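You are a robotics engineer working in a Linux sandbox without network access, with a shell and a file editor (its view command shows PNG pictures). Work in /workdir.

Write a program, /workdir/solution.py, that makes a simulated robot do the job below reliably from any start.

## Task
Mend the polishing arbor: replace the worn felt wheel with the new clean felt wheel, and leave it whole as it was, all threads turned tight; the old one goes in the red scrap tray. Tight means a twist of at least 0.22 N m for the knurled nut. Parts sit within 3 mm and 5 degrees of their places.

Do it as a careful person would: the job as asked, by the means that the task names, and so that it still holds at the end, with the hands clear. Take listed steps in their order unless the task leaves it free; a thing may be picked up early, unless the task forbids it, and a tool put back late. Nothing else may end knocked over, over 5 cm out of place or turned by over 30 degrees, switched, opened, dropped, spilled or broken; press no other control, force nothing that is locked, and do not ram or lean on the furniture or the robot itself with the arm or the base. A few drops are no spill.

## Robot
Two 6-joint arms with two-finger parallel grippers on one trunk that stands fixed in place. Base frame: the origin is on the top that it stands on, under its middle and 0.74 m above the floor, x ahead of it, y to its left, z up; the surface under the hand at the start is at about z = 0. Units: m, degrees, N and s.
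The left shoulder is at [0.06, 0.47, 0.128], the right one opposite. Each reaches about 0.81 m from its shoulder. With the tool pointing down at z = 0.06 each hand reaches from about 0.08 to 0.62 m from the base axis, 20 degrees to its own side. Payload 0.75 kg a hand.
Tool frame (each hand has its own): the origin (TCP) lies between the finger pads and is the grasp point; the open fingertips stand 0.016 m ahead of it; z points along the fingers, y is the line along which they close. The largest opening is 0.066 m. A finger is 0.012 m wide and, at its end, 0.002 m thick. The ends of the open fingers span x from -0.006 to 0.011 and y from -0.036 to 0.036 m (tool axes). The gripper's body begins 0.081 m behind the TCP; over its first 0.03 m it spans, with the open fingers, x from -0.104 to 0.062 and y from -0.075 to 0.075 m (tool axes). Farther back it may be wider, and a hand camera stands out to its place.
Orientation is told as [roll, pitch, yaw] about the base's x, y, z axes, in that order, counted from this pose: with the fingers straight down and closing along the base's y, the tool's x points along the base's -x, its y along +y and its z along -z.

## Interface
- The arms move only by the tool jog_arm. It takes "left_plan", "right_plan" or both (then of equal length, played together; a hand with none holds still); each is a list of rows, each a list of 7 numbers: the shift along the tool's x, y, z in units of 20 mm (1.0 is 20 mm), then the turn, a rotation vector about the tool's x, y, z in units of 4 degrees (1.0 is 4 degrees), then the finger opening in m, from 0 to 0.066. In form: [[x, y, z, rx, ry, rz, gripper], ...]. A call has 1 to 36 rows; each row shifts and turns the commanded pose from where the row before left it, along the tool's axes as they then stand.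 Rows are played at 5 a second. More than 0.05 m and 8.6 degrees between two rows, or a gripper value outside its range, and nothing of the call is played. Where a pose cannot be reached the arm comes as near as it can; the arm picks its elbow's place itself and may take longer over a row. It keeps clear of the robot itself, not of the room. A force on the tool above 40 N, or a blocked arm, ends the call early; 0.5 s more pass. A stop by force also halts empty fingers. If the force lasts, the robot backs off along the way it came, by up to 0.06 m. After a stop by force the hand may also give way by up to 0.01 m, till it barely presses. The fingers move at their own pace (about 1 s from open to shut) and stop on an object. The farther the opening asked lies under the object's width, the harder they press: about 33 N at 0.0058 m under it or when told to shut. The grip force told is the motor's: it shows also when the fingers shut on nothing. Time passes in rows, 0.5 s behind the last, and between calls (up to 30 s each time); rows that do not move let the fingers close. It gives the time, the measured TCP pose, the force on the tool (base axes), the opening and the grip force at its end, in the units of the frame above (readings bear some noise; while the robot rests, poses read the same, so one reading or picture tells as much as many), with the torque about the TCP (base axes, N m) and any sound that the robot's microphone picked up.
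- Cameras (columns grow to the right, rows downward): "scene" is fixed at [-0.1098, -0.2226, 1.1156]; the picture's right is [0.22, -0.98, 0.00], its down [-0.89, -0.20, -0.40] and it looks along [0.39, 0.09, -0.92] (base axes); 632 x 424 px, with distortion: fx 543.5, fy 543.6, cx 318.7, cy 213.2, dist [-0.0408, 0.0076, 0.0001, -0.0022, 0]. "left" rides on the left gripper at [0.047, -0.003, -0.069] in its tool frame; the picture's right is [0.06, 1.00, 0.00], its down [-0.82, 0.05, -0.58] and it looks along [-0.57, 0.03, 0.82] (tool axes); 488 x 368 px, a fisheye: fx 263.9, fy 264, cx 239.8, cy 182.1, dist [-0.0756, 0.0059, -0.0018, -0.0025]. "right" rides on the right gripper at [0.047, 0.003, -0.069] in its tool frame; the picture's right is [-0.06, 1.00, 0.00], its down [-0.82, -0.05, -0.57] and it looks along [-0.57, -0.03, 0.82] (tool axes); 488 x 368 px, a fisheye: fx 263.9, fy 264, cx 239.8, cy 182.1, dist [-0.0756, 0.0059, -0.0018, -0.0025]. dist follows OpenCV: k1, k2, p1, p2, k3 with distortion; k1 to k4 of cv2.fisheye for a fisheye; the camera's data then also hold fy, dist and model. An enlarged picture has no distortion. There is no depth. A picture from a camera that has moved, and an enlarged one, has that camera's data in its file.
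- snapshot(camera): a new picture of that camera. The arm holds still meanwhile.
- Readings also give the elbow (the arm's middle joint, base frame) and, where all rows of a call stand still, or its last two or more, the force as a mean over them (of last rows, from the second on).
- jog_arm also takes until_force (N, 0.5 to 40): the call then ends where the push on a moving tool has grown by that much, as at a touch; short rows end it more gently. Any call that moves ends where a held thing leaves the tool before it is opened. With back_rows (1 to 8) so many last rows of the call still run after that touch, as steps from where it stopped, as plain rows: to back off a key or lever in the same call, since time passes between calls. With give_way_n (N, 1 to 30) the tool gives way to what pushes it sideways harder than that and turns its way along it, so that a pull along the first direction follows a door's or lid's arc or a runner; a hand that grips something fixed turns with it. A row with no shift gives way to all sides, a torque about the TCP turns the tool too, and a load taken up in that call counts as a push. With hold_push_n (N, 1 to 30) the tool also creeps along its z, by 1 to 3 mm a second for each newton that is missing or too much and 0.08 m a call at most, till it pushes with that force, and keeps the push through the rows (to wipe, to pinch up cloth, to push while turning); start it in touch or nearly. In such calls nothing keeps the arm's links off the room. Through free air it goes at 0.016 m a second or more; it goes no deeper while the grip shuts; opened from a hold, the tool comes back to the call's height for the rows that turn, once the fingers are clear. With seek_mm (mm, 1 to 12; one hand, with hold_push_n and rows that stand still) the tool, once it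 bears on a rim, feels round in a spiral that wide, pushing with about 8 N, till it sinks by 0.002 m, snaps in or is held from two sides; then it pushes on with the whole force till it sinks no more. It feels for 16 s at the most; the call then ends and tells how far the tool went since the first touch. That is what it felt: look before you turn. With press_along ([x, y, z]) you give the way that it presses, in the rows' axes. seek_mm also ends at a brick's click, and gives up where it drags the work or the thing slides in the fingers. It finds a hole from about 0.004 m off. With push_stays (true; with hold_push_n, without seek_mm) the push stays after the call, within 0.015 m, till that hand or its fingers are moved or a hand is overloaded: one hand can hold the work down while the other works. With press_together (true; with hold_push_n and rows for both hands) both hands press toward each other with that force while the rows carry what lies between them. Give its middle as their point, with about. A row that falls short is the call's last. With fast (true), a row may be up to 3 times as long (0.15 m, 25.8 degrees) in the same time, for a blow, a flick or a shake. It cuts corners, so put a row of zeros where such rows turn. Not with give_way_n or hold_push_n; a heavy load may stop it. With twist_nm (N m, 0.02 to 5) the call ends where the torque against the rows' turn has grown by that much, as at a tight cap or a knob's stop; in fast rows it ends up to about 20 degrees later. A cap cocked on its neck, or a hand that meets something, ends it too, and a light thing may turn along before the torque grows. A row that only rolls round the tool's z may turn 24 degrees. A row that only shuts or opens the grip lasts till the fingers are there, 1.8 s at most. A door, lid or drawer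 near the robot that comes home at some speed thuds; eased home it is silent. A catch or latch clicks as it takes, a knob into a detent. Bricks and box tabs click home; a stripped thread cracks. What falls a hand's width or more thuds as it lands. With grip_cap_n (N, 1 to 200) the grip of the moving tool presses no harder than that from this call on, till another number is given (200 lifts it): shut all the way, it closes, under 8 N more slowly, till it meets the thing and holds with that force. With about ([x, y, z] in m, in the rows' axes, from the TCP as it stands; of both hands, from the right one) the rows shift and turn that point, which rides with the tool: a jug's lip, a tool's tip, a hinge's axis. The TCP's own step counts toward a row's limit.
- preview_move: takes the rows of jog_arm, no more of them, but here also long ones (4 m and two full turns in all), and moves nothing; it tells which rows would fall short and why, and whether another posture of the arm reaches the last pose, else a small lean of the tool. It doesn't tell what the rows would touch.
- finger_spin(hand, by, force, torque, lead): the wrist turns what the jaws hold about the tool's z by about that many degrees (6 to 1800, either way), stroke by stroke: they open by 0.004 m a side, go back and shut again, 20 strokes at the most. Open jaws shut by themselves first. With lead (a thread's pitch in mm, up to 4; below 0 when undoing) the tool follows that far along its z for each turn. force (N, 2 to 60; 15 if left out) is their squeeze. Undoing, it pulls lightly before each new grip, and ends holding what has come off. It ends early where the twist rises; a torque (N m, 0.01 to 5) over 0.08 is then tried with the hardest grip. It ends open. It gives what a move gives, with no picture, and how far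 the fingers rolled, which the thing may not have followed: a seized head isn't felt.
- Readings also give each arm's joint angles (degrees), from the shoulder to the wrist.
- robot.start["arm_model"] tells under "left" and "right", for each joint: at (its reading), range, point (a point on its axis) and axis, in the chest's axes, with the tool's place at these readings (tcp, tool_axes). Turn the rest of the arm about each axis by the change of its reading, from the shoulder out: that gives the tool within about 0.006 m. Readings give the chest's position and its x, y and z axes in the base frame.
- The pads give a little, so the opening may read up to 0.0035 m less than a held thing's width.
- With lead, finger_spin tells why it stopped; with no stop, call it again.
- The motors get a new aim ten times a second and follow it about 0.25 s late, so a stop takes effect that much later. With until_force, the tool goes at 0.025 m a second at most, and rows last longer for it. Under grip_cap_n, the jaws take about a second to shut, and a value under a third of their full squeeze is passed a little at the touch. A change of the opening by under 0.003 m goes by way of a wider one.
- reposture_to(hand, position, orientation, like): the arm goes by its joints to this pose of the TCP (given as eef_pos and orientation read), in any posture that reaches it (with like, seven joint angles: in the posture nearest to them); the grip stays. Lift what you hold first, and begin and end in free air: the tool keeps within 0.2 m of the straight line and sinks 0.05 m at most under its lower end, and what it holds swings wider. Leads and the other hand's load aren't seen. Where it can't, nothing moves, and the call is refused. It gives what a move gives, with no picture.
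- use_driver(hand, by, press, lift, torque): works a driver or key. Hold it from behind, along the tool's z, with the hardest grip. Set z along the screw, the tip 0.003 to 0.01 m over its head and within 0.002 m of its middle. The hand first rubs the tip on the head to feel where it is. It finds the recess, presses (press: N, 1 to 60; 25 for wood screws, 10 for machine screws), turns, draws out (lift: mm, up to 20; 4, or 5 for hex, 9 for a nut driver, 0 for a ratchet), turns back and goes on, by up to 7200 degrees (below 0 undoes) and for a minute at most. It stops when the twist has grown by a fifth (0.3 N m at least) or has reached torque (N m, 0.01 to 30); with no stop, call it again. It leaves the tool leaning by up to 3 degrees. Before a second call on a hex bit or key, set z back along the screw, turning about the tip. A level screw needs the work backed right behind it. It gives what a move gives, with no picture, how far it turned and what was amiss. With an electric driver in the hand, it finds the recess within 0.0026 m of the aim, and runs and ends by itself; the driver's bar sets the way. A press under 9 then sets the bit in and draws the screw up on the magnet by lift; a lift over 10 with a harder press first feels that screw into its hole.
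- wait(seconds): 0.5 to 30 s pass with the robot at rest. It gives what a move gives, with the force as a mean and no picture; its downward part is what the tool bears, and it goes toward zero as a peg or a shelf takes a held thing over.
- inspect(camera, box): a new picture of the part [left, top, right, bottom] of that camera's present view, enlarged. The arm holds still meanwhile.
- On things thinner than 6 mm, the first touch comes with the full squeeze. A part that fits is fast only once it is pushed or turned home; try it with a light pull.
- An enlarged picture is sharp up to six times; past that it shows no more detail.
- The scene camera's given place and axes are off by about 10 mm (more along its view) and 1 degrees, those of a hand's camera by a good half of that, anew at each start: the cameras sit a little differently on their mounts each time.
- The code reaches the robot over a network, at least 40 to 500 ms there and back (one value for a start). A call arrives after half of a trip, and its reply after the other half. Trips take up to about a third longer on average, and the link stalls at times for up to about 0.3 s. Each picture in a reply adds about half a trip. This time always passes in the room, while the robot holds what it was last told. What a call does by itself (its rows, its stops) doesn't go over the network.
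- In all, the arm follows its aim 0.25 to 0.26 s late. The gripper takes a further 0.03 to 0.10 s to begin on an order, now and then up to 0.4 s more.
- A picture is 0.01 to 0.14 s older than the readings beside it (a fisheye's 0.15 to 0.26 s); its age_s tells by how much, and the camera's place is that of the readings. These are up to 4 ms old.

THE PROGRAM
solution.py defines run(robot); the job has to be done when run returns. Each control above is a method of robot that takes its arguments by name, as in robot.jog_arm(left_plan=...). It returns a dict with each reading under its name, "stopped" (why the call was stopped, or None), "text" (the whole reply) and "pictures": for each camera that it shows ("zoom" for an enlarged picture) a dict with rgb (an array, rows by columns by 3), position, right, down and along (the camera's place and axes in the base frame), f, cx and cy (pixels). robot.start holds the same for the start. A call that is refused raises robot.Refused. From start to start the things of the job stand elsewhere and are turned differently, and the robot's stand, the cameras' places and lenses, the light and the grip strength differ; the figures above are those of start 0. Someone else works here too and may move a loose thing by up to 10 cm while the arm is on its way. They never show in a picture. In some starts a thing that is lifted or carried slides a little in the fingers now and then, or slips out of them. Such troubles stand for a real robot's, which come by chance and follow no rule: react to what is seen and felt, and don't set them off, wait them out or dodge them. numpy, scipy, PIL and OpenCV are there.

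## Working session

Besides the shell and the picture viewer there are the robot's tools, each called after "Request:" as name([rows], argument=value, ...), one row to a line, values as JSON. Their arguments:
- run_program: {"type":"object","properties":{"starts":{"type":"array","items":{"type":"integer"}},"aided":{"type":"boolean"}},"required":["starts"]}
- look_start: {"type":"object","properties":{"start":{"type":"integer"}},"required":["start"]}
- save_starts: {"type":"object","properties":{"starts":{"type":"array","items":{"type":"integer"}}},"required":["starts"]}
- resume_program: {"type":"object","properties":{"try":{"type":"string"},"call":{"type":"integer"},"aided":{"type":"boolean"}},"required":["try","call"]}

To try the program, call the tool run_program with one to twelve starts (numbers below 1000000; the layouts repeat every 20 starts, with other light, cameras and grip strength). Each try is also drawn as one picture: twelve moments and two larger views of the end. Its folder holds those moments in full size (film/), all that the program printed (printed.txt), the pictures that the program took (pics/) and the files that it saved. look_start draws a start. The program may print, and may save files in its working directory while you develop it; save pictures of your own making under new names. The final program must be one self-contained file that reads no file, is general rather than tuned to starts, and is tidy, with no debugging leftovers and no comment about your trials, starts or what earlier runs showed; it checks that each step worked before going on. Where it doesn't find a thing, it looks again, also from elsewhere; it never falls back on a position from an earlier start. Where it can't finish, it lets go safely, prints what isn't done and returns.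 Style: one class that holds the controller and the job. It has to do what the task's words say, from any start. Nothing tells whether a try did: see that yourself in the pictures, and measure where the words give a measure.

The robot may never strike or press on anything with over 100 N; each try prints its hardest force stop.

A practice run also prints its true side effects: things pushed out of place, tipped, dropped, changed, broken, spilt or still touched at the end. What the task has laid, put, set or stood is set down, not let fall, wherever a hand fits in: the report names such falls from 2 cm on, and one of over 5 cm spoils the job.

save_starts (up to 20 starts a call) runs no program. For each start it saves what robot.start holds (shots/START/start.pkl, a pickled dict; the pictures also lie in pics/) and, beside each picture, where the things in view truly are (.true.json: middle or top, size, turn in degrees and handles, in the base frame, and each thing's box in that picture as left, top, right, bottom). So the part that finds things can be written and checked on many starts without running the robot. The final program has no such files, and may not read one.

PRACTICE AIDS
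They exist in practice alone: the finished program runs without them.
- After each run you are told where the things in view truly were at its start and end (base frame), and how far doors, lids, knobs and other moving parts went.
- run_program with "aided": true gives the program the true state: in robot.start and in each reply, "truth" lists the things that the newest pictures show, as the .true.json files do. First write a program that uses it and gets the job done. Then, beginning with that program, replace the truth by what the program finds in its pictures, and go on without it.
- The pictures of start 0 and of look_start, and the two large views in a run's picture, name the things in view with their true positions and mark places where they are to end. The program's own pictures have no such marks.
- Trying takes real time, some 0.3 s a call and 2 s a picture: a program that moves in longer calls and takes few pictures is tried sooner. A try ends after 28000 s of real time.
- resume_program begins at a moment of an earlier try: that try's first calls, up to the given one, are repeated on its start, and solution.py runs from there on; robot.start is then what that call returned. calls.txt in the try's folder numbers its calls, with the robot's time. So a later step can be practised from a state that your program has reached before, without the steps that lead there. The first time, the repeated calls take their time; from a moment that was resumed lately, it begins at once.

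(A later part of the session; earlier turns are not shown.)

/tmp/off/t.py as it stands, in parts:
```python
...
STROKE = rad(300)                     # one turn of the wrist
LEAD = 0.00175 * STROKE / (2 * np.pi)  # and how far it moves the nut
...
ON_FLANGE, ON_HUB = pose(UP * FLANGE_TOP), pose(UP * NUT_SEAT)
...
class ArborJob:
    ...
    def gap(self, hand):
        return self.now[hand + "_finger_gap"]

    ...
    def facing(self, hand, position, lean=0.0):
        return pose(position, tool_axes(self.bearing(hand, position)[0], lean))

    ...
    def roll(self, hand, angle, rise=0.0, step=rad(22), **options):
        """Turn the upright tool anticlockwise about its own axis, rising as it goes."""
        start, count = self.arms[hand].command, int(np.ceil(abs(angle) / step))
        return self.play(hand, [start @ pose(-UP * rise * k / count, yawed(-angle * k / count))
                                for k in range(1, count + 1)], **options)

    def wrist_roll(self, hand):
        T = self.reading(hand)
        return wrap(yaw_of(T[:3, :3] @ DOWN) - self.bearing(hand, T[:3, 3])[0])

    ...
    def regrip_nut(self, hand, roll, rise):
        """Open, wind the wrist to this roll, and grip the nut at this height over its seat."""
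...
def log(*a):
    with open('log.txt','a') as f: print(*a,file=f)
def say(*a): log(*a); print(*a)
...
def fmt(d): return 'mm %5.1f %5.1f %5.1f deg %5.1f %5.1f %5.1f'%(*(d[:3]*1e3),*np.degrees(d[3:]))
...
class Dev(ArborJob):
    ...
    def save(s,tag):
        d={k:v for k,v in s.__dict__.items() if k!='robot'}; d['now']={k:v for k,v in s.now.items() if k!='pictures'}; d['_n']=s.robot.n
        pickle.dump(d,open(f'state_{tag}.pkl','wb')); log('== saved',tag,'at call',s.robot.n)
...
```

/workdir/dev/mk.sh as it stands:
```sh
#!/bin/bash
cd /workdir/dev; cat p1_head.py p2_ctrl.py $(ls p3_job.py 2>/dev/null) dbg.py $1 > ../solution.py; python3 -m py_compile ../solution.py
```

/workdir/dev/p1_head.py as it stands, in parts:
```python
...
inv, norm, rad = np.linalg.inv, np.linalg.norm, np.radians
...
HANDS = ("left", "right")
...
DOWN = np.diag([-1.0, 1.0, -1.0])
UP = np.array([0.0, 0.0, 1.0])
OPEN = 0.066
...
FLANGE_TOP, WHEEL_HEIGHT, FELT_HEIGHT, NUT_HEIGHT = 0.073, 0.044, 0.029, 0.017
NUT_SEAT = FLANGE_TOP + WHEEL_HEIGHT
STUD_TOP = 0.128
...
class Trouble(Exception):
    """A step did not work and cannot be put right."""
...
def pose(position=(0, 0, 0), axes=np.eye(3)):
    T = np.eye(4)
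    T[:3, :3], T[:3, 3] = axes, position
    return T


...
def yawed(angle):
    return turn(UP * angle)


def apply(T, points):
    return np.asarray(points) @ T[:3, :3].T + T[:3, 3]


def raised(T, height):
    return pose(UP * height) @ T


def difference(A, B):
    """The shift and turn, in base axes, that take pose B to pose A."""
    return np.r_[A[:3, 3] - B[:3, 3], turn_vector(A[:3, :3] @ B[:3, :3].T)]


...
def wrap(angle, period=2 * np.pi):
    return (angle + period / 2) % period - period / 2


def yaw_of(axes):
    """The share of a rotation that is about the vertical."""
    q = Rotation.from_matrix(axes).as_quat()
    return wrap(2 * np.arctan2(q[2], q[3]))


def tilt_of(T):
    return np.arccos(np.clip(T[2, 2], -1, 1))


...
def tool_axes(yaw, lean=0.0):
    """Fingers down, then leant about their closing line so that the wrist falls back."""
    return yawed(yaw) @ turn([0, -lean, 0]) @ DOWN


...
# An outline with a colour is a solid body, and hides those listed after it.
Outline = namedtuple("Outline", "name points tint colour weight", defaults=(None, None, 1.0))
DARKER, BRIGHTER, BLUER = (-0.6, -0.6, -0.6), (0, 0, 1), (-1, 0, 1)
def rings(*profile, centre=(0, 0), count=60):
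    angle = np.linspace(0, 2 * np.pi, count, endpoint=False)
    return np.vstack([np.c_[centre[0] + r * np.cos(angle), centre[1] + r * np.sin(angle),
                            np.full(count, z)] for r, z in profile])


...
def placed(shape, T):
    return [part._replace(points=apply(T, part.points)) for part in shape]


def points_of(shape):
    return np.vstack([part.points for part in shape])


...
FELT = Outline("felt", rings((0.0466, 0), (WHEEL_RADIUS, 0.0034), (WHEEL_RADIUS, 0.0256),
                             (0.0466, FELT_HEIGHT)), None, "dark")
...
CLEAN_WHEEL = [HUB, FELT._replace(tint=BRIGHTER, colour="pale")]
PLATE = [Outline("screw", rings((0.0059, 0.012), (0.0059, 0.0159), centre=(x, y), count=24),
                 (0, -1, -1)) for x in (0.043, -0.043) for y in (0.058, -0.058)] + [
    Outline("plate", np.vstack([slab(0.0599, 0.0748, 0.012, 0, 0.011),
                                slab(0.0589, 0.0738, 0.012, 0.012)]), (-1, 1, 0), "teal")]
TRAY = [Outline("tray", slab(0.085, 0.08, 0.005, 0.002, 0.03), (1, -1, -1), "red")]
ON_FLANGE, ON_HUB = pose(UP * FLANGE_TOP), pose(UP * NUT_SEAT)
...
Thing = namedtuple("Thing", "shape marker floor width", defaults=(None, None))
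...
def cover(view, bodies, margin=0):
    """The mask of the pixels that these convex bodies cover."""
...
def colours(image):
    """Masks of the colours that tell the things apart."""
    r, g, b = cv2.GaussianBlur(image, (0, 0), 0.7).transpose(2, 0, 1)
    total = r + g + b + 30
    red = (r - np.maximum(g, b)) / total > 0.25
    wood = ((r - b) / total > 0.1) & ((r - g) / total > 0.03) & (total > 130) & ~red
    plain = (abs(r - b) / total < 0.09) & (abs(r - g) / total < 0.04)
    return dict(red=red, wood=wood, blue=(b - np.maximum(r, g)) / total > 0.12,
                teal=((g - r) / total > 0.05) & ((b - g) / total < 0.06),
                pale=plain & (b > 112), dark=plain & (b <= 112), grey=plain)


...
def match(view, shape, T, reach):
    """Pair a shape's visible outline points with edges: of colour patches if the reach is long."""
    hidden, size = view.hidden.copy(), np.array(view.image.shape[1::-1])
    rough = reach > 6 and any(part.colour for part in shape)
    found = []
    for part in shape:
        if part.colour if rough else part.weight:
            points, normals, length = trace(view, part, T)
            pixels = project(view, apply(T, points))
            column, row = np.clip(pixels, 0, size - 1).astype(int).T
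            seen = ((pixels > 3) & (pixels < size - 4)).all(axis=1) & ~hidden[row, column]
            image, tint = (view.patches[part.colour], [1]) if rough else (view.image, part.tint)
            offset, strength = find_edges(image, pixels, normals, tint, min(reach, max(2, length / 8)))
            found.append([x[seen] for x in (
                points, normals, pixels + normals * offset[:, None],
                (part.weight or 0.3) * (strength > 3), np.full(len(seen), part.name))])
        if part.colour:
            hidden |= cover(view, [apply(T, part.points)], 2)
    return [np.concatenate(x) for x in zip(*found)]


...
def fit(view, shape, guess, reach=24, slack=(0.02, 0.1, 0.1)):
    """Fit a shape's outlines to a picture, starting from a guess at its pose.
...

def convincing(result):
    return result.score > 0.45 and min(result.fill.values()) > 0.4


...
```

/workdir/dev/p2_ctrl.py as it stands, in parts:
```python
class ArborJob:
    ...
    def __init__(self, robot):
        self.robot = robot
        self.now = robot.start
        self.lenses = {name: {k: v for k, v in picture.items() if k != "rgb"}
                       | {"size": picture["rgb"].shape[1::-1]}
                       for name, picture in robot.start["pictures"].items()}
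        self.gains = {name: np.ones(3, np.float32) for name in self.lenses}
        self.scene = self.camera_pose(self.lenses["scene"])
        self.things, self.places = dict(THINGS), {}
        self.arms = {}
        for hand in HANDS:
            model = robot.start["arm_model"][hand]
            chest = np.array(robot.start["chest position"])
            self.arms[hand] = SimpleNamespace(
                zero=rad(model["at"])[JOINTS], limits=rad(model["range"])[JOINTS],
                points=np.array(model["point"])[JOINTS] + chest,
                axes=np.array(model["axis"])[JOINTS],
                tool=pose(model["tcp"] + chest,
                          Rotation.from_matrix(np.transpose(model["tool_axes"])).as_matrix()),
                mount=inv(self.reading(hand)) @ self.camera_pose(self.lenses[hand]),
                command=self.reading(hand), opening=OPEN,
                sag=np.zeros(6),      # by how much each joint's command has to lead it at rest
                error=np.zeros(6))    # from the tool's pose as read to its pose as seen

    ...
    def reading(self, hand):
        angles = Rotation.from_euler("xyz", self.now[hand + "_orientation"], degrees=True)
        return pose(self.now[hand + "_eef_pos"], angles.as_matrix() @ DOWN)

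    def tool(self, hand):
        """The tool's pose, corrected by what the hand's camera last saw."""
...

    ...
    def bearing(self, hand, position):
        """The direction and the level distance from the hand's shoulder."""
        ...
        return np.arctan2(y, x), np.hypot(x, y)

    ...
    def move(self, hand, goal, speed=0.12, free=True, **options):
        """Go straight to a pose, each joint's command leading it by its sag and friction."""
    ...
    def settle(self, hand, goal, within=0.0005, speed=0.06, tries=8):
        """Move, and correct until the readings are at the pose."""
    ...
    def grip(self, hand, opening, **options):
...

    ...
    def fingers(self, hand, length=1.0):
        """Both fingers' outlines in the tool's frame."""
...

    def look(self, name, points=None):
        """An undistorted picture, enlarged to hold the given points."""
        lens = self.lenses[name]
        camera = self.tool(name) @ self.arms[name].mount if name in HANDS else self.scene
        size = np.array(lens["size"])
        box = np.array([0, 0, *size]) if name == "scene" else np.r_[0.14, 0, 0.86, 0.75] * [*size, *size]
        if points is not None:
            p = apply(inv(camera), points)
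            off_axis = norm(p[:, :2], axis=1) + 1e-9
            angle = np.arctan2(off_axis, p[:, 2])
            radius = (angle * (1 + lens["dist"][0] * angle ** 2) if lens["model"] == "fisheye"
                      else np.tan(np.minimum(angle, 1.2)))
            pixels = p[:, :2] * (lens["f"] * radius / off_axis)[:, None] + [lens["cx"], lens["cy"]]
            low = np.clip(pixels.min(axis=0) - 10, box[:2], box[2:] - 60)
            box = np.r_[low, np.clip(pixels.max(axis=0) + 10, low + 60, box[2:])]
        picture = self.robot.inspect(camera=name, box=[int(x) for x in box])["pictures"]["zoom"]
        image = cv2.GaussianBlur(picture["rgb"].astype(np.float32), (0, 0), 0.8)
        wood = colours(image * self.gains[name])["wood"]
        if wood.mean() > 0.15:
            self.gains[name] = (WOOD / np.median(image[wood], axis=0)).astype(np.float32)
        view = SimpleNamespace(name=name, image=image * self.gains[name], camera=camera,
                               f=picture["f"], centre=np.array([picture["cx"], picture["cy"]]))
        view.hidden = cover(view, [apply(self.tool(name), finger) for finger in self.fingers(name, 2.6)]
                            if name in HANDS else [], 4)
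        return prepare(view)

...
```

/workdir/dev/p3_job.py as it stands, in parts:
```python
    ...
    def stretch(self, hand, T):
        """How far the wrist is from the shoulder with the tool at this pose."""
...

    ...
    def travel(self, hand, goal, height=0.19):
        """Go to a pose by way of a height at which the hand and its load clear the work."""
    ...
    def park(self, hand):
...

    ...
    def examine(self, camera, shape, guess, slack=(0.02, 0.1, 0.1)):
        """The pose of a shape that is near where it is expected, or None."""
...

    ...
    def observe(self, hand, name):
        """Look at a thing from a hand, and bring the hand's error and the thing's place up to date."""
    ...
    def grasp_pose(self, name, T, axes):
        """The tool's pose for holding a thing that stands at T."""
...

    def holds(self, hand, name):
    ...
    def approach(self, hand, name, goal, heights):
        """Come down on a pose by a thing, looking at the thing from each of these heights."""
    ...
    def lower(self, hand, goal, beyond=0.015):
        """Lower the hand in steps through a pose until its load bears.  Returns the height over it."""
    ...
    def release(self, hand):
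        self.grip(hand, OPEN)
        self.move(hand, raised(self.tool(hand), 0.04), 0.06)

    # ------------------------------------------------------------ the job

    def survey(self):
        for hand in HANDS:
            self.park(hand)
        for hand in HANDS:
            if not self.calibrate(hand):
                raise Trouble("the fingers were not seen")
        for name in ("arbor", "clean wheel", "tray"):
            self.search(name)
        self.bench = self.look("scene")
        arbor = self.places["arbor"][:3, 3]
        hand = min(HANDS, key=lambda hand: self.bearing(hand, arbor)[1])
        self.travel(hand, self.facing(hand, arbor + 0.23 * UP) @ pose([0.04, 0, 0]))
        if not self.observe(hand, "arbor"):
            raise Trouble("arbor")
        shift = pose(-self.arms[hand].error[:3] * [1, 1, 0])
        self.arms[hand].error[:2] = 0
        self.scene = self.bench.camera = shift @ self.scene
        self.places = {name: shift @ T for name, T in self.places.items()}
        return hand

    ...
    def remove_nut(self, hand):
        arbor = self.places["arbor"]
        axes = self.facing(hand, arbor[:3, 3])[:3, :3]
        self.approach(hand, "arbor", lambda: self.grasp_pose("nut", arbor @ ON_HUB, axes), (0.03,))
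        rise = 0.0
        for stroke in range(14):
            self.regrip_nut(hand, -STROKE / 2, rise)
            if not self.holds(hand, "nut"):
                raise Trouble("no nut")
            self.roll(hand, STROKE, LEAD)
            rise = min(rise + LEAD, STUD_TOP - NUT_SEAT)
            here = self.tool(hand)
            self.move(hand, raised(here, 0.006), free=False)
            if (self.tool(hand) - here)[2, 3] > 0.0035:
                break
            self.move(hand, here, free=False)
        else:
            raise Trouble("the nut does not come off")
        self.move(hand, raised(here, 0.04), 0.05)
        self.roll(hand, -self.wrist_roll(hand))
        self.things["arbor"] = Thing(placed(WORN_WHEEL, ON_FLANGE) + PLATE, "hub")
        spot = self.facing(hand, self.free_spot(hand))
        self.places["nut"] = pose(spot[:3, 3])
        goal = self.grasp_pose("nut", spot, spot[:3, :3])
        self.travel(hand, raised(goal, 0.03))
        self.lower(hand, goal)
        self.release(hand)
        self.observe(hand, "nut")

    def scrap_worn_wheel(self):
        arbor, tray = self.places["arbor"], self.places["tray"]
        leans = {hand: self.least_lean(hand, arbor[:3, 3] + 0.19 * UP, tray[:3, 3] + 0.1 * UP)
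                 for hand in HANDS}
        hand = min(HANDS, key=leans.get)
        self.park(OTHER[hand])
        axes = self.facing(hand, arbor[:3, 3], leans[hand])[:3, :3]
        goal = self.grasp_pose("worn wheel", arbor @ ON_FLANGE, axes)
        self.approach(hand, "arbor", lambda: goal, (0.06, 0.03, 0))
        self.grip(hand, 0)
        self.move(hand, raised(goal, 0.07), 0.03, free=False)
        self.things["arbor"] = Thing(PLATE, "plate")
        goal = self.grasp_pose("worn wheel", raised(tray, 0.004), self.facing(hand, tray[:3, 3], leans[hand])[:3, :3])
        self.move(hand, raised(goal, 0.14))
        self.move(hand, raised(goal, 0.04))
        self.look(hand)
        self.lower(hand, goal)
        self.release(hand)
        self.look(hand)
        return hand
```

View /workdir/pics/v.png

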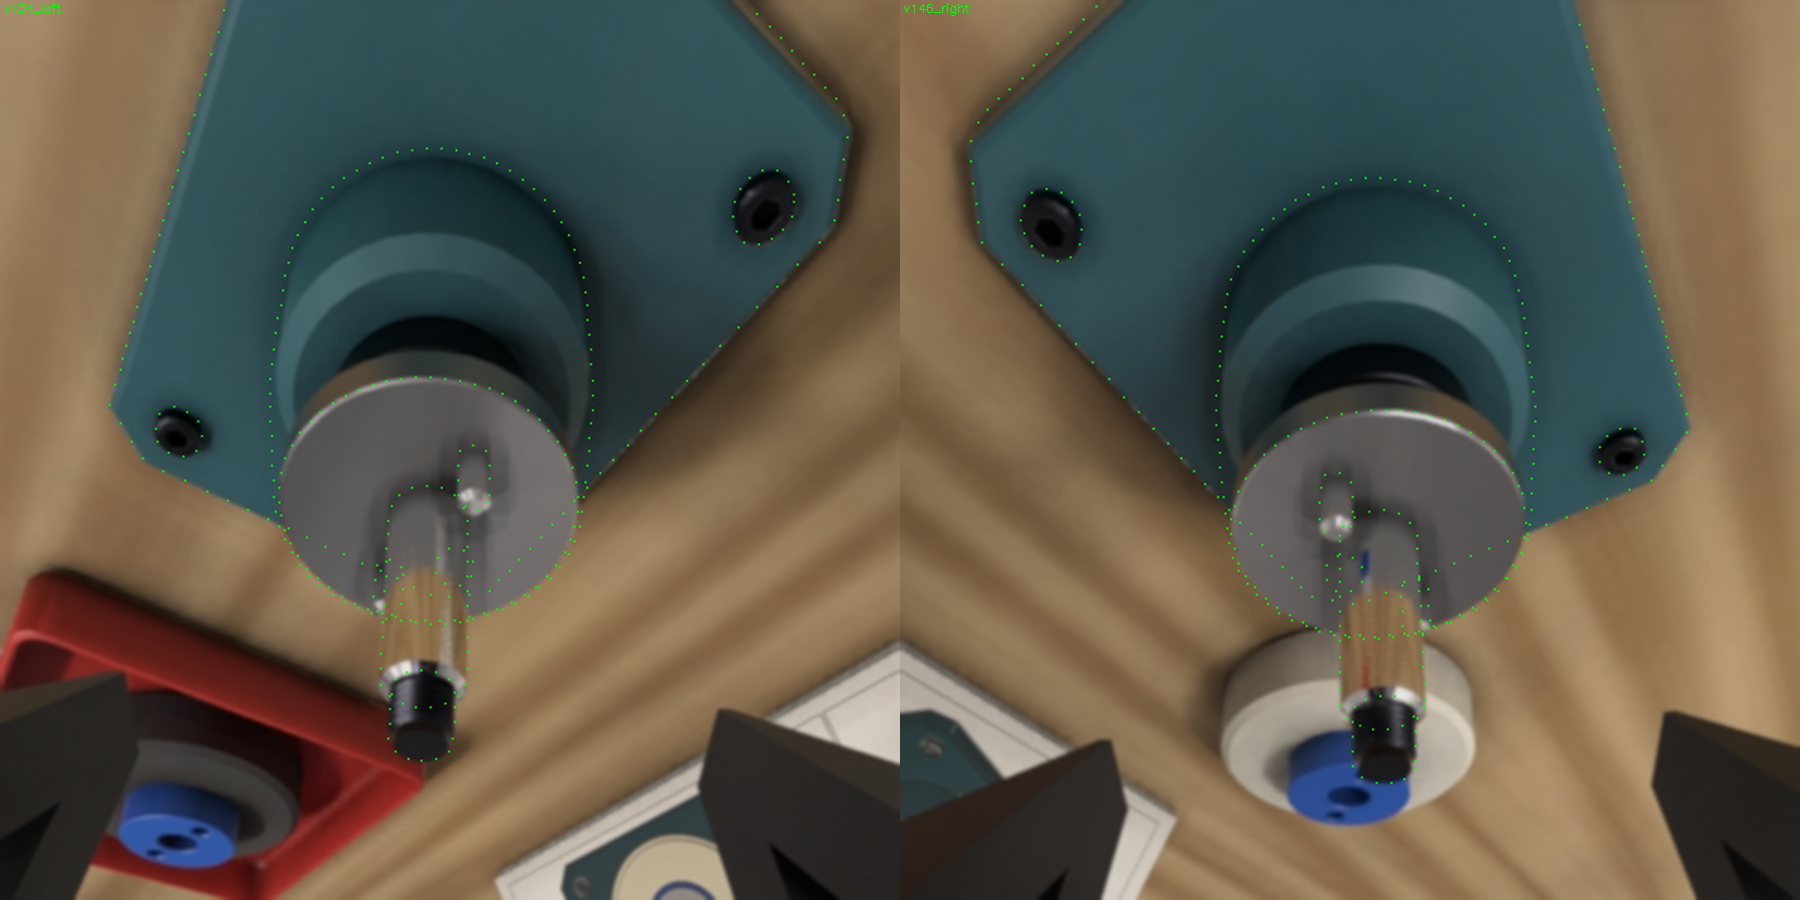

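```bash
cd /workdir/dev; python3 - <<'E'
s=open('p1_head.py').read()
s=s.replace('''Outline = namedtuple("Outline", "name points tint colour weight", defaults=(None, None, 1.0))''',
'''# Only its points above a given height are fitted.
Outline = namedtuple("Outline", "name points tint colour weight above", defaults=(None, None, 1.0, -1.0))''')
s=s.replace("rings((0.0059, 0.012), (0.0059, 0.0159), centre","rings((0.0057, 0.012), (0.0057, 0.016), centre")
s=s.replace('''(-1, 1, 0), "teal")]
''','''(-1, 1, 0), "teal", 1.0, 0.008)]
STUD = Outline("stud", rings((0.0057, NUT_SEAT), (0.0057, STUD_TOP - 0.0007), (0.005, STUD_TOP)),
               DARKER, "dark")
SPINDLE = [STUD, Outline("shaft", rings((0.008, FLANGE_TOP), (0.008, 0.115)), None, "any", 0.0),
           Outline("flange", rings((0.0301, FLANGE_TOP)), None, "grey"),
           Outline("housing", rings((0.034, 0.012), (0.034, 0.042), (0.03, FLANGE_TOP)), None, "any", 0.0)]
''')
s=s.replace("pale=plain & (b > 112), dark=plain & (b <= 112), grey=plain)","pale=plain & (b > 112), dark=plain & (b <= 112), grey=plain, any=total > 0)")
s=s.replace('''            seen = ((pixels > 3) & (pixels < size - 4)).all(axis=1) & ~hidden[row, column]
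''','''            seen = ((pixels > 3) & (pixels < size - 4)).all(axis=1) & ~hidden[row, column]
            seen &= points[:, 2] > part.above
''')
s=s.replace("if part.colour if rough else part.weight:","if part.colour not in (None, \"any\") if rough else part.weight:")
s=s.replace('''def convincing(result):
    return result.score > 0.45 and''','''def convincing(view, result):
    return result.score > (0.35 if view.name == "scene" else 0.5) and''')
open('p1_head.py','w').write(s)
s=open('p2_ctrl.py').read()
s=s.replace("command=self.reading(hand), opening=OPEN,","command=self.reading(hand), opening=OPEN,\n                load=[],              # the shape that it holds, in the tool's frame")
s=s.replace('''        view.hidden = cover(view, [apply(self.tool(name), finger) for finger in self.fingers(name, 2.6)]
                            if name in HANDS else [], 4)
''','''        bodies = self.fingers(name, 2.6) + [part.points for part in self.arms[name].load] if name in HANDS else []
        view.hidden = cover(view, [apply(self.tool(name), points) for points in bodies], 4)
''')
open('p2_ctrl.py','w').write(s)
s=open('p3_job.py').read()
s=s.replace("convincing(result)","convincing(view, result)")
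s=s.replace('Thing(PLATE, "plate")','Thing(SPINDLE + PLATE, "plate")')
s=s.replace('''        self.grip(hand, OPEN)
        self.move(hand, raised(self.tool(hand), 0.04), 0.06)
''','''        self.grip(hand, OPEN)
        self.arms[hand].load = []
        self.move(hand, raised(self.tool(hand), 0.04), 0.06)

    def in_hand(self, hand, name, guess):
        """The pose of a held thing in the tool's frame."""
        arm, shape = self.arms[hand], self.things[name].shape
        arm.load = []
        seen = self.examine(hand, shape, self.tool(hand) @ guess)
        if seen is None or not self.holds(hand, name):
            raise Trouble("lost")
        held = inv(self.tool(hand)) @ seen
        arm.load = placed(shape, held)
        return held

    def pick(self, hand, name, axes):
        """Take a thing up from the bench.  Returns its pose in the tool's frame."""
        goal = lambda: self.grasp_pose(name, self.places[name], axes())
        self.approach(hand, name, goal, (0.06, 0.03, 0))
        guess = inv(self.tool(hand)) @ self.places[name]
        self.grip(hand, 0)
        self.move(hand, raised(goal(), 0.015), 0.05)
        return self.in_hand(hand, name, guess)
''')
s=s.replace('''        self.look(hand)
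        self.lower(hand, goal)
        self.release(hand)
        self.look(hand)
        return hand
''','''        self.lower(hand, goal)
        self.release(hand)
        self.park(hand)

    def wheel_axes(self, hand, axes):
        """How to hold the clean wheel so that its holes meet the pins with the tool in these axes."""
        wheel = self.places["clean wheel"]
        heading = self.bearing(hand, wheel[:3, 3])[0]
        yaw = yaw_of(axes @ DOWN)
        wanted = yaw + yaw_of(wheel[:3, :3]) - yaw_of(self.seat[:3, :3])
        return yawed(heading + wrap(wanted - heading, np.pi) - yaw) @ axes

    def plan_wheel(self):
        """The hand and the most upright tool axes that reach both the clean wheel and the arbor."""
        wheel, arbor = self.places["clean wheel"][:3, 3], self.seat[:3, 3]
        for lean in rad(np.arange(0, 46, 2)):
            for swing in sorted(rad(np.arange(-60, 61, 10)), key=abs):
                for hand in sorted(HANDS, key=lambda hand: self.bearing(hand, wheel)[1]):
                    axes = tool_axes(self.bearing(hand, arbor)[0] + swing, lean)
                    if max(self.stretch(hand, pose(arbor + 0.117 * UP, axes)), self.stretch(
                            hand, pose(wheel + 0.11 * UP, self.wheel_axes(hand, axes)))) < 0.555:
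                        return hand, axes
        raise Trouble("out of reach")

    def mount_clean_wheel(self):
        self.seat = self.places["arbor"] @ ON_FLANGE @ pose(axes=yawed(np.pi / 2))
        hand, axes = self.plan_wheel()
        arm = self.arms[hand]
        above = lambda: raised(self.grasp_pose("clean wheel", self.seat, axes), 0.06)
        self.approach(hand, "arbor", above, (0.02, 0, 0))
        error = arm.error
        held = self.pick(hand, "clean wheel", lambda: self.wheel_axes(hand, axes))
        self.travel(hand, raised(above(), 0.012))
        arm.error = error
        held = self.in_hand(hand, "clean wheel", held)
        goal = min((self.seat @ pose(axes=yawed(a)) @ inv(held) for a in (0, np.pi)),
                   key=lambda T: norm(difference(T, above())))
        self.settle(hand, raised(goal, 0.06), 0.0003)
        return hand, goal, held
''')
open('p3_job.py','w').write(s)
E
cat > e7.py <<'E'
def diag(j,h,held):
    A=j.places['arbor']; W=j.tool(h)@held
    v=j.look(h); r=fit(v,PLATE,A,12,(.003,.003,.003)); say('own plate',r.score,fmt(difference(r.pose,A)))
    v=j.look('scene',np.vstack([apply(A,points_of(PLATE)),apply(W,points_of(CLEAN_WHEEL))]))
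    r=fit(v,placed(CLEAN_WHEEL,inv(A)@W)[1:]+PLATE,A,12)
    v.hidden|=cover(v,[apply(W,FELT.points)],4); a=fit(v,PLATE,r.pose,6,(.003,.003,.01)); v.hidden[:]=False
    w=fit(v,CLEAN_WHEEL,a.pose@inv(A)@W,6,(.002,.003,.01))
    d=(inv(A)@W)[:3,3]; e=a.pose[:3,:3].T@(w.pose[:3,3]-apply(a.pose,d)); say('scene',a.score,w.score,'wheel off (cam axes)',v.camera[:3,:3].T@a.pose[:3,:3]@e*1e3)
def run(robot):
    j=Dev(robot)
    h=j.survey()
    j.remove_nut(h); j.save('nut')
    j.scrap_worn_wheel(); j.save('worn')
    h,goal,held=j.mount_clean_wheel(); j.save('above')
    say(h,'held',fmt(difference(goal,j.grasp_pose('clean wheel',j.seat,goal[:3,:3]))),'lean',np.degrees(tilt_of(goal@pose(axes=DOWN))))
    diag(j,h,held)
    for height in np.arange(0.056,-0.01,-0.004):
        j.move(h,raised(goal,height),free=False)
        d=difference(j.tool(h),goal); log('ins %.0f'%(height*1e3),fmt(d),j.now[h+'_contact_force'])
        if d[2]-height>0.004: break
    say('stalled',fmt(d)); j.move(h,j.tool(h),free=False)
    j.save('in')
    if d[2]<0.04:
        j.release(h); j.things['arbor']=Thing(placed(CLEAN_WHEEL,ON_FLANGE)+PLATE,'hub'); j.observe(h,'arbor'); j.save('on')
E
./mk.sh e7.py
```

```text
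(no output)
```

Request:
run_program(starts=[1,16,0], aided=true)

```text
start 1: the program ran to its end; ended at 279 s after 176 calls; force stops 0; side effects: none; picture: runs/015_start1/film.png
truly, at the start (base frame, m): clean felt wheel middle [0.343, 0.282, 0.022], turned 26.0 degrees; knurled nut middle [0.255, 0.07, 0.126], turned -90.0 degrees; worn felt wheel middle [0.255, 0.07, 0.095], turned -90.0 degrees; felt scrap top [0.26, -0.16, 0.004], turned -93.0 degrees; red scrap tray middle [0.26, -0.16, 0.015], turned -93.0 degrees; leaflet middle [0.549, 0.107, 0.133], turned -89.0 degrees
truly, at the end (base frame, m): clean felt wheel middle [0.255, 0.07, 0.095], turned -90.0 degrees; knurled nut middle [0.152, 0.234, 0.009], turned -21.0 degrees; worn felt wheel middle [0.264, -0.156, 0.026], turned -102.0 degrees; felt scrap top [0.262, -0.158, 0.004], turned -93.0 degrees; red scrap tray middle [0.262, -0.158, 0.015], turned -93.0 degrees; leaflet middle [0.549, 0.107, 0.133], turned -89.0 degrees
left held mm   0.6  -1.1  -0.2 deg   0.0   0.0   0.0 lean 0.0975446300090205
own plate 0.8529411764705882 mm  -0.2   0.1  -0.5 deg  -0.0   0.0  -0.0
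scene 0.6486486486486487 0.5657894736842105 wheel off (cam axes) [-0.1899 -0.1016  1.8242]
stalled mm  -0.2   0.4  32.0 deg  -0.6  -0.4   0.2

start 16: the program ran to its end; ended at 250 s after 171 calls; force stops 0; side effects: none; picture: runs/015_start16/film.png
truly, at the start (base frame, m): clean felt wheel middle [0.396, 0.079, 0.022], turned 167.0 degrees; knurled nut middle [0.305, -0.03, 0.126], turned -90.0 degrees; worn felt wheel middle [0.305, -0.03, 0.095], turned -90.0 degrees; felt scrap top [0.31, -0.26, 0.004], turned -93.0 degrees; red scrap tray middle [0.31, -0.26, 0.015], turned -93.0 degrees; leaflet middle [0.595, -0.131, 0.133], turned -93.0 degrees
truly, at the end (base frame, m): clean felt wheel middle [0.305, -0.03, 0.095], turned 89.0 degrees; knurled nut middle [0.124, -0.205, 0.009], turned 63.0 degrees; worn felt wheel middle [0.306, -0.259, 0.026], turned -110.0 degrees; felt scrap top [0.31, -0.26, 0.004], turned -93.0 degrees; red scrap tray middle [0.31, -0.26, 0.015], turned -93.0 degrees; leaflet middle [0.595, -0.131, 0.133], turned -93.0 degrees
left held mm   0.1  -0.2   0.0 deg   0.0   0.0   0.0 lean 18.000060247488374
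own plate 0.8709677419354839 mm   0.2   0.6   1.2 deg  -0.0  -0.0   0.1
scene 0.7037037037037037 0.3013698630136986 wheel off (cam axes) [-0.1401  0.1884  2.4997]
stalled mm   0.2  -0.5  24.2 deg  -0.5  -0.3   0.0

start 0: the program crashed; ended at 184 s after 132 calls; force stops 0; side effects: none; picture: runs/015_start0/film.png
truly, at the start (base frame, m): clean felt wheel middle [0.128, 0.16, 0.022], turned -9.0 degrees; knurled nut middle [0.305, 0.12, 0.126], turned -90.0 degrees; worn felt wheel middle [0.305, 0.12, 0.095], turned -90.0 degrees; felt scrap top [0.31, -0.11, 0.004], turned -93.0 degrees; leaflet middle [0.537, 0.221, 0.133], turned -86.0 degrees
truly, at the end (base frame, m): clean felt wheel middle [0.128, 0.16, 0.022], turned -9.0 degrees; knurled nut middle [0.305, 0.12, 0.135], turned 79.0 degrees; worn felt wheel middle [0.305, 0.12, 0.095], turned -91.0 degrees; felt scrap top [0.31, -0.11, 0.004], turned -93.0 degrees; red scrap tray middle [0.31, -0.11, 0.015], turned -93.0 degrees; leaflet middle [0.537, 0.221, 0.133], turned -86.0 degrees
Traceback (most recent call last):
  File "solution.py", line 884, in run
    j.scrap_worn_wheel(); j.save('worn')
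    ~~~~~~~~~~~~~~~~~~^^
  File "solution.py", line 773, in scrap_worn_wheel
    self.lower(hand, goal)
    ~~~~~~~~~~^^^^^^^^^^^^
  File "solution.py", line 671, in lower
    raise Trouble("nothing bears the load")
<run_path>.Trouble: nothing bears the load
```

```bash
cd /workdir/runs; for s in 1 16; do sed -n '/^ins 56/,$p' 015_start$s/log.txt | cut -c1-150; done; echo; awk '/== saved nut/{exit} {print}' 015_start0/log.txt | tail -42 | cut -c1-150; sed -n '/== saved nut/,$p' 015_start0/log.txt | cut -c1-170|head -24
```

```text
ins 56 mm  -0.2   0.0  56.8 deg  -0.1  -0.1   0.3 [6.4, -11.5, 1.4]
ins 52 mm  -0.1  -0.1  54.1 deg  -0.2  -0.2   0.0 [1.7, -2.5, 2.7]
ins 48 mm  -0.6   0.5  48.7 deg  -0.1  -0.1  -0.1 [1.2, -3.5, 2.0]
ins 44 mm  -0.5   0.4  45.5 deg  -0.2  -0.2  -0.1 [1.3, -3.6, 1.7]
ins 40 mm  -0.4   0.8  41.9 deg  -0.3  -0.2  -0.2 [1.3, -1.9, 1.9]
ins 36 mm  -0.4   0.7  38.3 deg  -0.4  -0.3  -0.2 [0.2, -1.2, 1.2]
ins 32 mm  -0.6   1.0  34.6 deg  -0.5  -0.3  -0.1 [0.9, -0.9, 2.5]
ins 28 mm  -0.2   0.4  32.0 deg  -0.6  -0.4   0.2 [1.1, -1.1, 1.4]
stalled mm  -0.2   0.4  32.0 deg  -0.6  -0.4   0.2
== saved in at call 173
#174 277s jog_ar l 3  [262.4  74.1 148.7] [3.8, 2.0, -67.2] F [4.1, -8.0, 0.0] M -0.01 g 0.0659 0.0 
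#175 279s jog_ar l 5  [261.9  75.4 189.6] [3.8, 1.6, -67.0] F [1.5, -1.7, -5.1] M 0.01 g 0.0659 0.0 
   fit v176 0.83 hub:100/0.82 felt:203/0.91 screw:40 plate:115/0.91 moved mm   0.2   0.2  -0.4 deg   0.1   0.1   0.2
== saved on at call 176
ins 56 mm  -0.8  -0.4  56.4 deg  -0.0  -0.1   0.0 [5.1, -8.9, 2.5]
ins 52 mm  -0.8  -0.3  51.7 deg   0.0   0.0   0.0 [-1.6, 1.3, -1.5]
ins 48 mm  -1.0  -0.3  48.6 deg   0.0   0.0   0.0 [1.4, -4.5, -0.1]
ins 44 mm  -0.2  -0.5  43.8 deg  -0.2  -0.1   0.0 [3.1, -7.9, 2.2]
ins 40 mm   0.1  -0.9  42.8 deg  -0.4  -0.2   0.0 [3.6, -9.4, 10.1]
ins 36 mm   0.1  -0.7  37.7 deg  -0.5  -0.3   0.0 [1.6, -2.4, 3.5]
ins 32 mm   0.4  -0.8  34.3 deg  -0.4  -0.2   0.0 [0.5, -1.2, 3.0]
ins 28 mm   0.2  -0.6  29.5 deg  -0.4  -0.2   0.0 [1.1, -3.3, 3.2]
ins 24 mm   0.1  -0.5  26.4 deg  -0.5  -0.3   0.1 [1.8, -3.8, 2.7]
ins 20 mm   0.2  -0.5  24.2 deg  -0.5  -0.3   0.0 [-0.1, -1.4, 6.1]
stalled mm   0.2  -0.5  24.2 deg  -0.5  -0.3   0.0
== saved in at call 168
#169 248s jog_ar l 3  [301.7 -32.1 146.7] [0.3, -19.5, -64.5] F [-1.5, 2.8, -2.5] M -0.01 g 0.066 0.1 
#170 250s jog_ar l 5  [301.7 -30.9 184.7] [0.4, -19.5, -64.5] F [-5.4, 11.8, -5.0] M -0.03 g 0.066 0.1 
   fit v171 0.83 hub:133/0.80 felt:156/0.92 screw:29 plate:12/0.79 moved mm  -0.2   0.5   1.2 deg   0.0  -0.2  -0.1
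== saved on at call 171

#32 40s jog_ar l 14  [309.4 123.3 136. ] [-1.1, -2.2, 95.6] F [0.6, 0.7, -3.7] M -0.07 g 0.0401 32.6 
#35 43s jog_ar l 3  [309.9 123.  136.3] [-0.9, -2.0, 95.4] F [5.1, -8.1, -0.5] M -0.05 g 0.0539 0.1 
#36 47s jog_ar l 14  [308.9 123.5 135.2] [-2.3, -0.2, 156.4] F [3.4, -4.8, -1.5] M -0.03 g 0.0539 0.2 
#39 50s jog_ar l 3  [309.2 123.  136.9] [-2.9, 0.1, 156.6] F [0.6, 1.0, 0.7] M -0.01 g 0.0399 32.4 
#40 54s jog_ar l 14  [309.4 123.1 137.8] [-1.4, -2.4, 95.7] F [-4.1, 7.2, 0.3] M -0.04 g 0.0399 33.4 
#43 57s jog_ar l 3  [309.7 121.6 137.8] [-1.4, -2.0, 95.6] F [1.6, -2.6, -0.8] M -0.01 g 0.0545 0.1 
#44 60s jog_ar l 14  [309.3 122.6 138.3] [-2.6, 0.1, 155.9] F [0.5, 0.9, 0.3] M -0.01 g 0.0545 0.0 
#48 64s jog_ar l 3  [310.6 122.4 138.5] [-2.7, 0.3, 155.9] F [-1.0, -0.4, 0.3] M 0.04 g 0.0398 32.1 
#49 68s jog_ar l 14  [309.4 121.7 139.2] [-1.5, -2.0, 95.5] F [0.7, -0.6, -4.8] M 0.01 g 0.0398 33.0 
#52 71s jog_ar l 3  [309.5 121.5 139.2] [-1.5, -2.0, 95.5] F [0.8, -2.2, 0.8] M 0.03 g 0.054 0.1 
#53 74s jog_ar l 14  [309.9 121.6 139.7] [-2.4, 0.5, 155.7] F [2.2, -2.0, 0.8] M 0.0 g 0.054 0.1 
#57 78s jog_ar l 3  [309.5 123.  139.4] [-2.8, -0.1, 155.6] F [-5.1, 7.3, -0.4] M 0.04 g 0.0402 32.8 
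#58 82s jog_ar l 14  [309.4 122.8 140.4] [-1.2, -2.6, 95.1] F [-3.0, 3.7, 2.6] M -0.05 g 0.0402 32.9 
#61 85s jog_ar l 3  [309.3 123.5 140.9] [-1.2, -2.7, 95.3] F [-0.2, -1.5, 1.0] M -0.02 g 0.0541 0.0 
#62 89s jog_ar l 14  [309.7 123.5 140.3] [-2.8, -0.2, 156.2] F [-1.3, 1.2, -1.4] M 0.0 g 0.0541 0.1 
#64 91s jog_ar l 3  [310.5 122.5 141.4] [-2.7, 0.3, 156.1] F [1.4, -4.2, -0.3] M 0.02 g 0.04 33.0 
#65 95s jog_ar l 14  [309.4 121.6 142.6] [-1.5, -1.9, 95.6] F [4.4, -6.8, 0.0] M -0.01 g 0.04 32.5 
#68 98s jog_ar l 3  [310.6 121.5 142.6] [-1.8, -1.7, 96.0] F [4.4, -5.3, 2.1] M 0.02 g 0.0541 0.1 
#69 101s jog_ar l 14  [310.1 122.2 142.9] [-2.5, 0.5, 155.7] F [-1.2, 1.8, -2.0] M -0.03 g 0.0541 0.0 
#71 104s jog_ar l 3  [309.3 122.9 141.9] [-2.6, -0.2, 155.6] F [-4.8, 7.4, -0.1] M -0.01 g 0.0402 33.1 
#72 107s jog_ar l 14  [309.4 123.2 142.8] [-1.3, -2.4, 95.3] F [-0.1, 0.7, 2.5] M 0.01 g 0.0402 33.3 
#75 110s jog_ar l 3  [309.2 123.3 142.6] [-1.4, -2.4, 95.4] F [2.6, -4.3, 2.1] M 0.03 g 0.0543 0.0 
#76 114s jog_ar l 14  [309.6 123.1 142.4] [-2.7, 0.2, 155.8] F [2.7, -5.1, 1.5] M 0.01 g 0.0543 0.1 
#79 117s jog_ar l 3  [310.3 122.8 144.4] [-2.8, 0.3, 155.8] F [0.4, 0.3, -0.4] M 0.0 g 0.04 32.7 
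#80 121s jog_ar l 14  [309.6 122.1 146. ] [-1.5, -2.2, 95.6] F [-1.9, 2.4, -0.6] M -0.02 g 0.04 32.8 
#83 124s jog_ar l 3  [310.8 120.8 149. ] [-1.5, -1.8, 95.6] F [2.7, -3.9, 2.7] M 0.01 g 0.0543 0.1 
#84 127s jog_ar l 14  [310.6 121.6 146.5] [-2.4, 0.4, 155.9] F [2.1, -2.1, 1.2] M -0.04 g 0.0543 0.1 
#87 130s jog_ar l 3  [310.2 122.4 145.4] [-2.6, 0.3, 156.0] F [-2.5, 4.4, 1.4] M 0.01 g 0.0398 32.9 
#88 132s jog_ar l 14  [330.7 144.  144.5] [0.1, 4.4, -108.6] F [-0.2, 1.0, 0.4] M -0.04 g 0.0001 24.6 stopped in row 7 (left hand): the held thing lef
#90 135s jog_ar l 5  [329.5 145.7 184.7] [-0.7, 4.6, -108.9] F [0.3, 0.5, -5.5] M -0.04 g 0.0001 24.2 
#91 136s jog_ar l 3  [330.  144.9 186.2] [3.5, 2.5, -50.5] F [3.6, -4.8, -1.0] M 0.01 g 0.0001 23.6 
#92 139s jog_ar l 9  [299.9 320.1 192.9] [2.1, -0.6, -38.0] F [5.9, -4.2, 3.0] M 0.0 g 0.0001 24.2 
#93 141s jog_ar l 8  [301.1 319.3  47.7] [2.4, 0.6, -37.8] F [1.4, 0.0, 4.7] M 0.04 g 0.0001 23.7 
#94 142s jog_ar l 2  [299.8 320.2  29.3] [2.4, 0.6, -37.8] F [1.5, -0.2, 4.0] M 0.07 g 0.0001 24.1 
#102 150s jog_ar l 3  [300.3 319.8  16.5] [2.5, 0.1, -38.4] F [2.0, -1.0, 2.4] M -0.06 g 0.0659 0.0 
#103 152s jog_ar l 5  [296.8 320.6  53.2] [2.6, 0.5, -38.4] F [0.5, -0.3, -6.5] M -0.06 g 0.0659 0.1 
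   fit v104 0.00 hole:0 rim:0 nut:0/0.00 moved mm   0.0   0.0   0.0 deg   0.0   0.0   0.0
   fit v105 0.06 hole:0 rim:2 nut:0/1.00 moved mm  -9.3  -2.5  -4.6 deg  -0.3  -0.2   0.7
   fit v106 0.00 hole:0 rim:0 nut:0/0.00 moved mm   0.0   0.0   0.0 deg   0.0   0.0   0.0
   fit v105 0.21 hole:0 rim:7 nut:0/0.65 moved mm   0.1   0.5 -13.0 deg  -1.7  -3.1 -20.7
   fit v107 0.00 hole:0 rim:0 nut:0/0.00 moved mm   0.0   0.0   0.0 deg   0.0   0.0   0.0
   fit v105 0.03 hole:0 rim:1 nut:0/0.00 moved mm  -4.3   2.3 -14.0 deg   0.2   0.4  -0.0
== saved nut at call 107
#109 156s jog_ar l 7  [297.2 320.3 182.9] [2.6, 0.4, -38.4] F [0.6, -1.1, -5.4] M 0.01 g 0.0659 0.0 
#110 159s jog_ar l 10  [306.5 127.8 188.7] [2.7, -28.4, -61.5] F [-5.0, 6.1, -2.9] M 0.0 g 0.0659 0.0 
   fit v112 0.68 hub:67/0.52 felt:145/0.96 screw:27 plate:39/0.86 moved mm   4.2   2.7  -1.5 deg   1.2  -1.9   0.5
#113 161s jog_ar l 2  [306.6 124.5 149. ] [4.9, -28.7, -61.9] F [0.8, 0.1, 3.8] M -0.02 g 0.0659 0.0 
   fit v114 0.66 hub:63/0.65 felt:155/0.97 screw:31 plate:51/0.93 moved mm  -0.4   0.3   0.1 deg   0.1   0.1  -0.1
#115 163s jog_ar l 2  [303.8 126.3 116.8] [5.4, -28.4, -62.4] F [0.6, 0.2, 5.1] M 0.0 g 0.0659 0.2 
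   fit v116 0.80 hub:66/0.71 felt:149/0.98 screw:27 plate:85/0.96 moved mm  -0.7  -0.2   0.2 deg   0.0   0.1  -0.2
#120 168s jog_ar l 3  [304.8 124.8 118.8] [5.0, -28.4, -62.6] F [1.9, -1.8, 0.5] M 0.03 g 0.0473 32.5 
#121 171s jog_ar l 13  [306.1 124.7 187.8] [4.8, -28.8, -62.6] F [1.4, -1.1, 2.9] M 0.02 g 0.0 21.6 stopped in row 13 (left hand): the held thing left the tool; the comma
#122 174s jog_ar l 11  [ 313.6 -104.9  186. ] [4.3, -27.2, -74.1] F [-6.7, 15.2, -4.3] M 0.0 g 0.0 21.9 
#123 176s jog_ar l 6  [ 314.4 -106.3   86.5] [4.7, -27.2, -74.2] F [1.7, -2.3, 4.0] M 0.0 g 0.0 21.2 
#124 177s jog_ar l 3  [ 312.9 -105.2   62.3] [4.2, -27.5, -73.8] F [0.1, -2.2, 2.7] M -0.04 g 0.0 21.3 
```

```bash
cd /workdir/runs; grep -E '^#(88|121) ' 015_start0/log.txt | cut -c100-600; grep -E '^#(1[0-9]|2[0-9]|3[01]) ' 015_start0/log.txt | cut -c1-140; sed -n '80,89p' 015_start0/calls.txt | cut -c1-200; for r in 013_start1 013_start3 014_start3 015_start1 015_start16 015_start0; do echo $r $(grep -E 'jog_ar . 14 .* 3[0-9]\.[0-9] |jog_ar . 14 .* 2[0-9]\.[0-9] ' $r/log.txt | awk '{for(i=1;i<=NF;i++) if($i=="g") printf "%s ", $(i+1)}'); done
```

```text
.6 stopped in row 7 (left hand): the held thing left the tool; the commanded pose is now the measured one
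 stopped in row 13 (left hand): the held thing left the tool; the commanded pose is now the measured one
#12 11s jog_ar l 13  [298.2 144.  230.5] [0.6, 0.7, -54.5] F [-5.5, 7.9, -5.3] M 0.0 g 0.066 0.1 
#14 13s jog_ar l 3  [310.6 123.7 163.3] [2.5, 1.4, -59.8] F [1.3, -0.9, 3.4] M 0.02 g 0.066 0.1 
#16 15s jog_ar l 3  [310.4 123.1 133.6] [2.4, 1.5, -60.0] F [1.2, -1.7, 3.3] M -0.02 g 0.066 0.1 
#20 19s jog_ar l 3  [309.7 122.6 133.3] [2.1, 1.4, -60.1] F [0.8, -1.1, -0.7] M 0.02 g 0.0536 0.0 
#21 21s jog_ar l 7  [309.7 123.2 133.5] [-2.8, 0.1, 156.0] F [-1.2, -0.7, 0.3] M 0.01 g 0.0536 0.0 
#23 24s jog_ar l 3  [309.8 122.9 133.6] [-2.8, 0.1, 156.1] F [-1.4, 1.5, -0.3] M -0.01 g 0.0403 32.7 
#24 27s jog_ar l 14  [309.4 122.7 135. ] [-1.1, -2.3, 95.2] F [1.4, -0.2, -1.8] M -0.02 g 0.0399 33.5 
#27 30s jog_ar l 3  [309.3 122.9 135.5] [-1.0, -2.4, 95.2] F [2.8, -4.1, 0.2] M 0.01 g 0.0543 0.0 
#28 34s jog_ar l 14  [310.3 122.9 134.9] [-2.7, -0.1, 156.1] F [2.5, -4.5, 1.5] M -0.01 g 0.0543 0.0 
#31 37s jog_ar l 3  [309.2 123.1 134.6] [-2.6, -0.1, 156.3] F [6.9, -9.4, 3.1] M 0.04 g 0.0401 32.8 
80 120.6 s jog_arm
81 121.4 s jog_arm
82 122.3 s jog_arm
83 123.8 s jog_arm
84 127.2 s jog_arm
85 128.1 s jog_arm
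86 128.9 s jog_arm
87 130.4 s jog_arm
88 132.3 s jog_arm
89 133.1 s jog_arm
013_start1 0.04 0.0398 0.0401 0.0402 0.0402 0.04 0.0402 0.0403 0.0399
013_start3 0.0415 0.0545 0.0413 0.0541 0.0411 0.0413 0.0412 0.0542 0.0413 0.0543 0.0402 0.0541 0.0402
014_start3 0.0413 0.0544 0.0413 0.0542 0.0413 0.0543 0.0411 0.0411 0.0541 0.041 0.0541 0.0412
015_start1 0.04 0.0402 0.0399 0.0401 0.0403 0.0401 0.0402 0.0402 0.0473
015_start16 0.04 0.0401 0.04 0.0401 0.0399 0.0397 0.0399
015_start0 0.0399 0.0401 0.0399 0.0398 0.0402 0.04 0.0402 0.04 0.0001
```

View /workdir/runs/015_start0/film.png

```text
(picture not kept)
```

```bash
cd /workdir/dev; cat > e8.py <<'E'
def truth(j,h,tag):
    r=j.robot._r.snapshot(camera=h); j.robot.n+=1
    t=[t for t in r['truth'] if t['name']=='knurled nut']
    T=j.tool(h)
    say(tag,'nut',t and (t[0]['centre'],t[0]['yaw'],t[0]['tilt']),'tool',((T-j.places['arbor'])[:3,3]*1e3).round(1),'roll %.0f'%np.degrees(j.wrist_roll(h)),'F',j.now[h+'_contact_force'][2],'M',j.now[h+'_wrist_torque'][2],'g',j.gap(h))
def run(robot):
    j=Dev(robot)
    h=j.survey()
    arbor=j.places['arbor']; axes=j.facing(h,arbor[:3,3])[:3,:3]
    j.approach(h,"arbor",lambda: j.grasp_pose("nut",arbor@ON_HUB,axes),(0.03,))
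    rise=0
    for k in range(5):
        j.regrip_nut(h,-STROKE/2,rise); j.roll(h,STROKE,LEAD); rise+=LEAD; truth(j,h,f'stroke {k}')
    free=False
    for k in range(4):
        j.regrip_nut(h,-STROKE/2,rise)
        for i in range(4):
            j.roll(h,STROKE/4,LEAD/4); rise+=LEAD/4
            here=j.tool(h); j.move(h,raised(here,0.008),free=False); truth(j,h,f'pull {k} {i}')
            if (j.tool(h)-here)[2,3]>0.004: free=True; break
            j.move(h,here,free=False)
        if free: break
    j.move(h,raised(here,0.02),0.05); j.roll(h,STROKE/2-j.wrist_roll(h)); j.save('free')
    goal=j.grasp_pose('nut',raised(arbor,STUD_TOP),tool_axes(yaw_of(j.tool(h)[:3,:3]@DOWN)))
    j.settle(h,raised(goal,0.004)); truth(j,h,'above')
    for z in (0,-.003,-.006,-.009):
        j.move(h,raised(goal,z),free=False); truth(j,h,f'down {z}')
    for i in range(4):
        j.roll(h,-STROKE/4,-LEAD/4); truth(j,h,f'cw {i}')
    here=j.tool(h); j.move(h,raised(here,0.008),free=False); truth(j,h,'pull'); j.move(h,here,free=False)
    rise=0.008
    for k in range(8):
        j.regrip_nut(h,STROKE/2,max(rise,0)); st=j.roll(h,-STROKE,-LEAD,rad(22 if k<3 else 5),twist_nm=0.15); rise-=LEAD; truth(j,h,f'on {k} {st}')
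        if st: break
    for i in range(12):
        j.roll(h,-rad(2),0,rad(1)); truth(j,h,'tight')
        if abs(j.now[h+'_wrist_torque'][2])>0.45: break
    j.release(h)
E
./mk.sh e8.py
```

```text
(no output)
```

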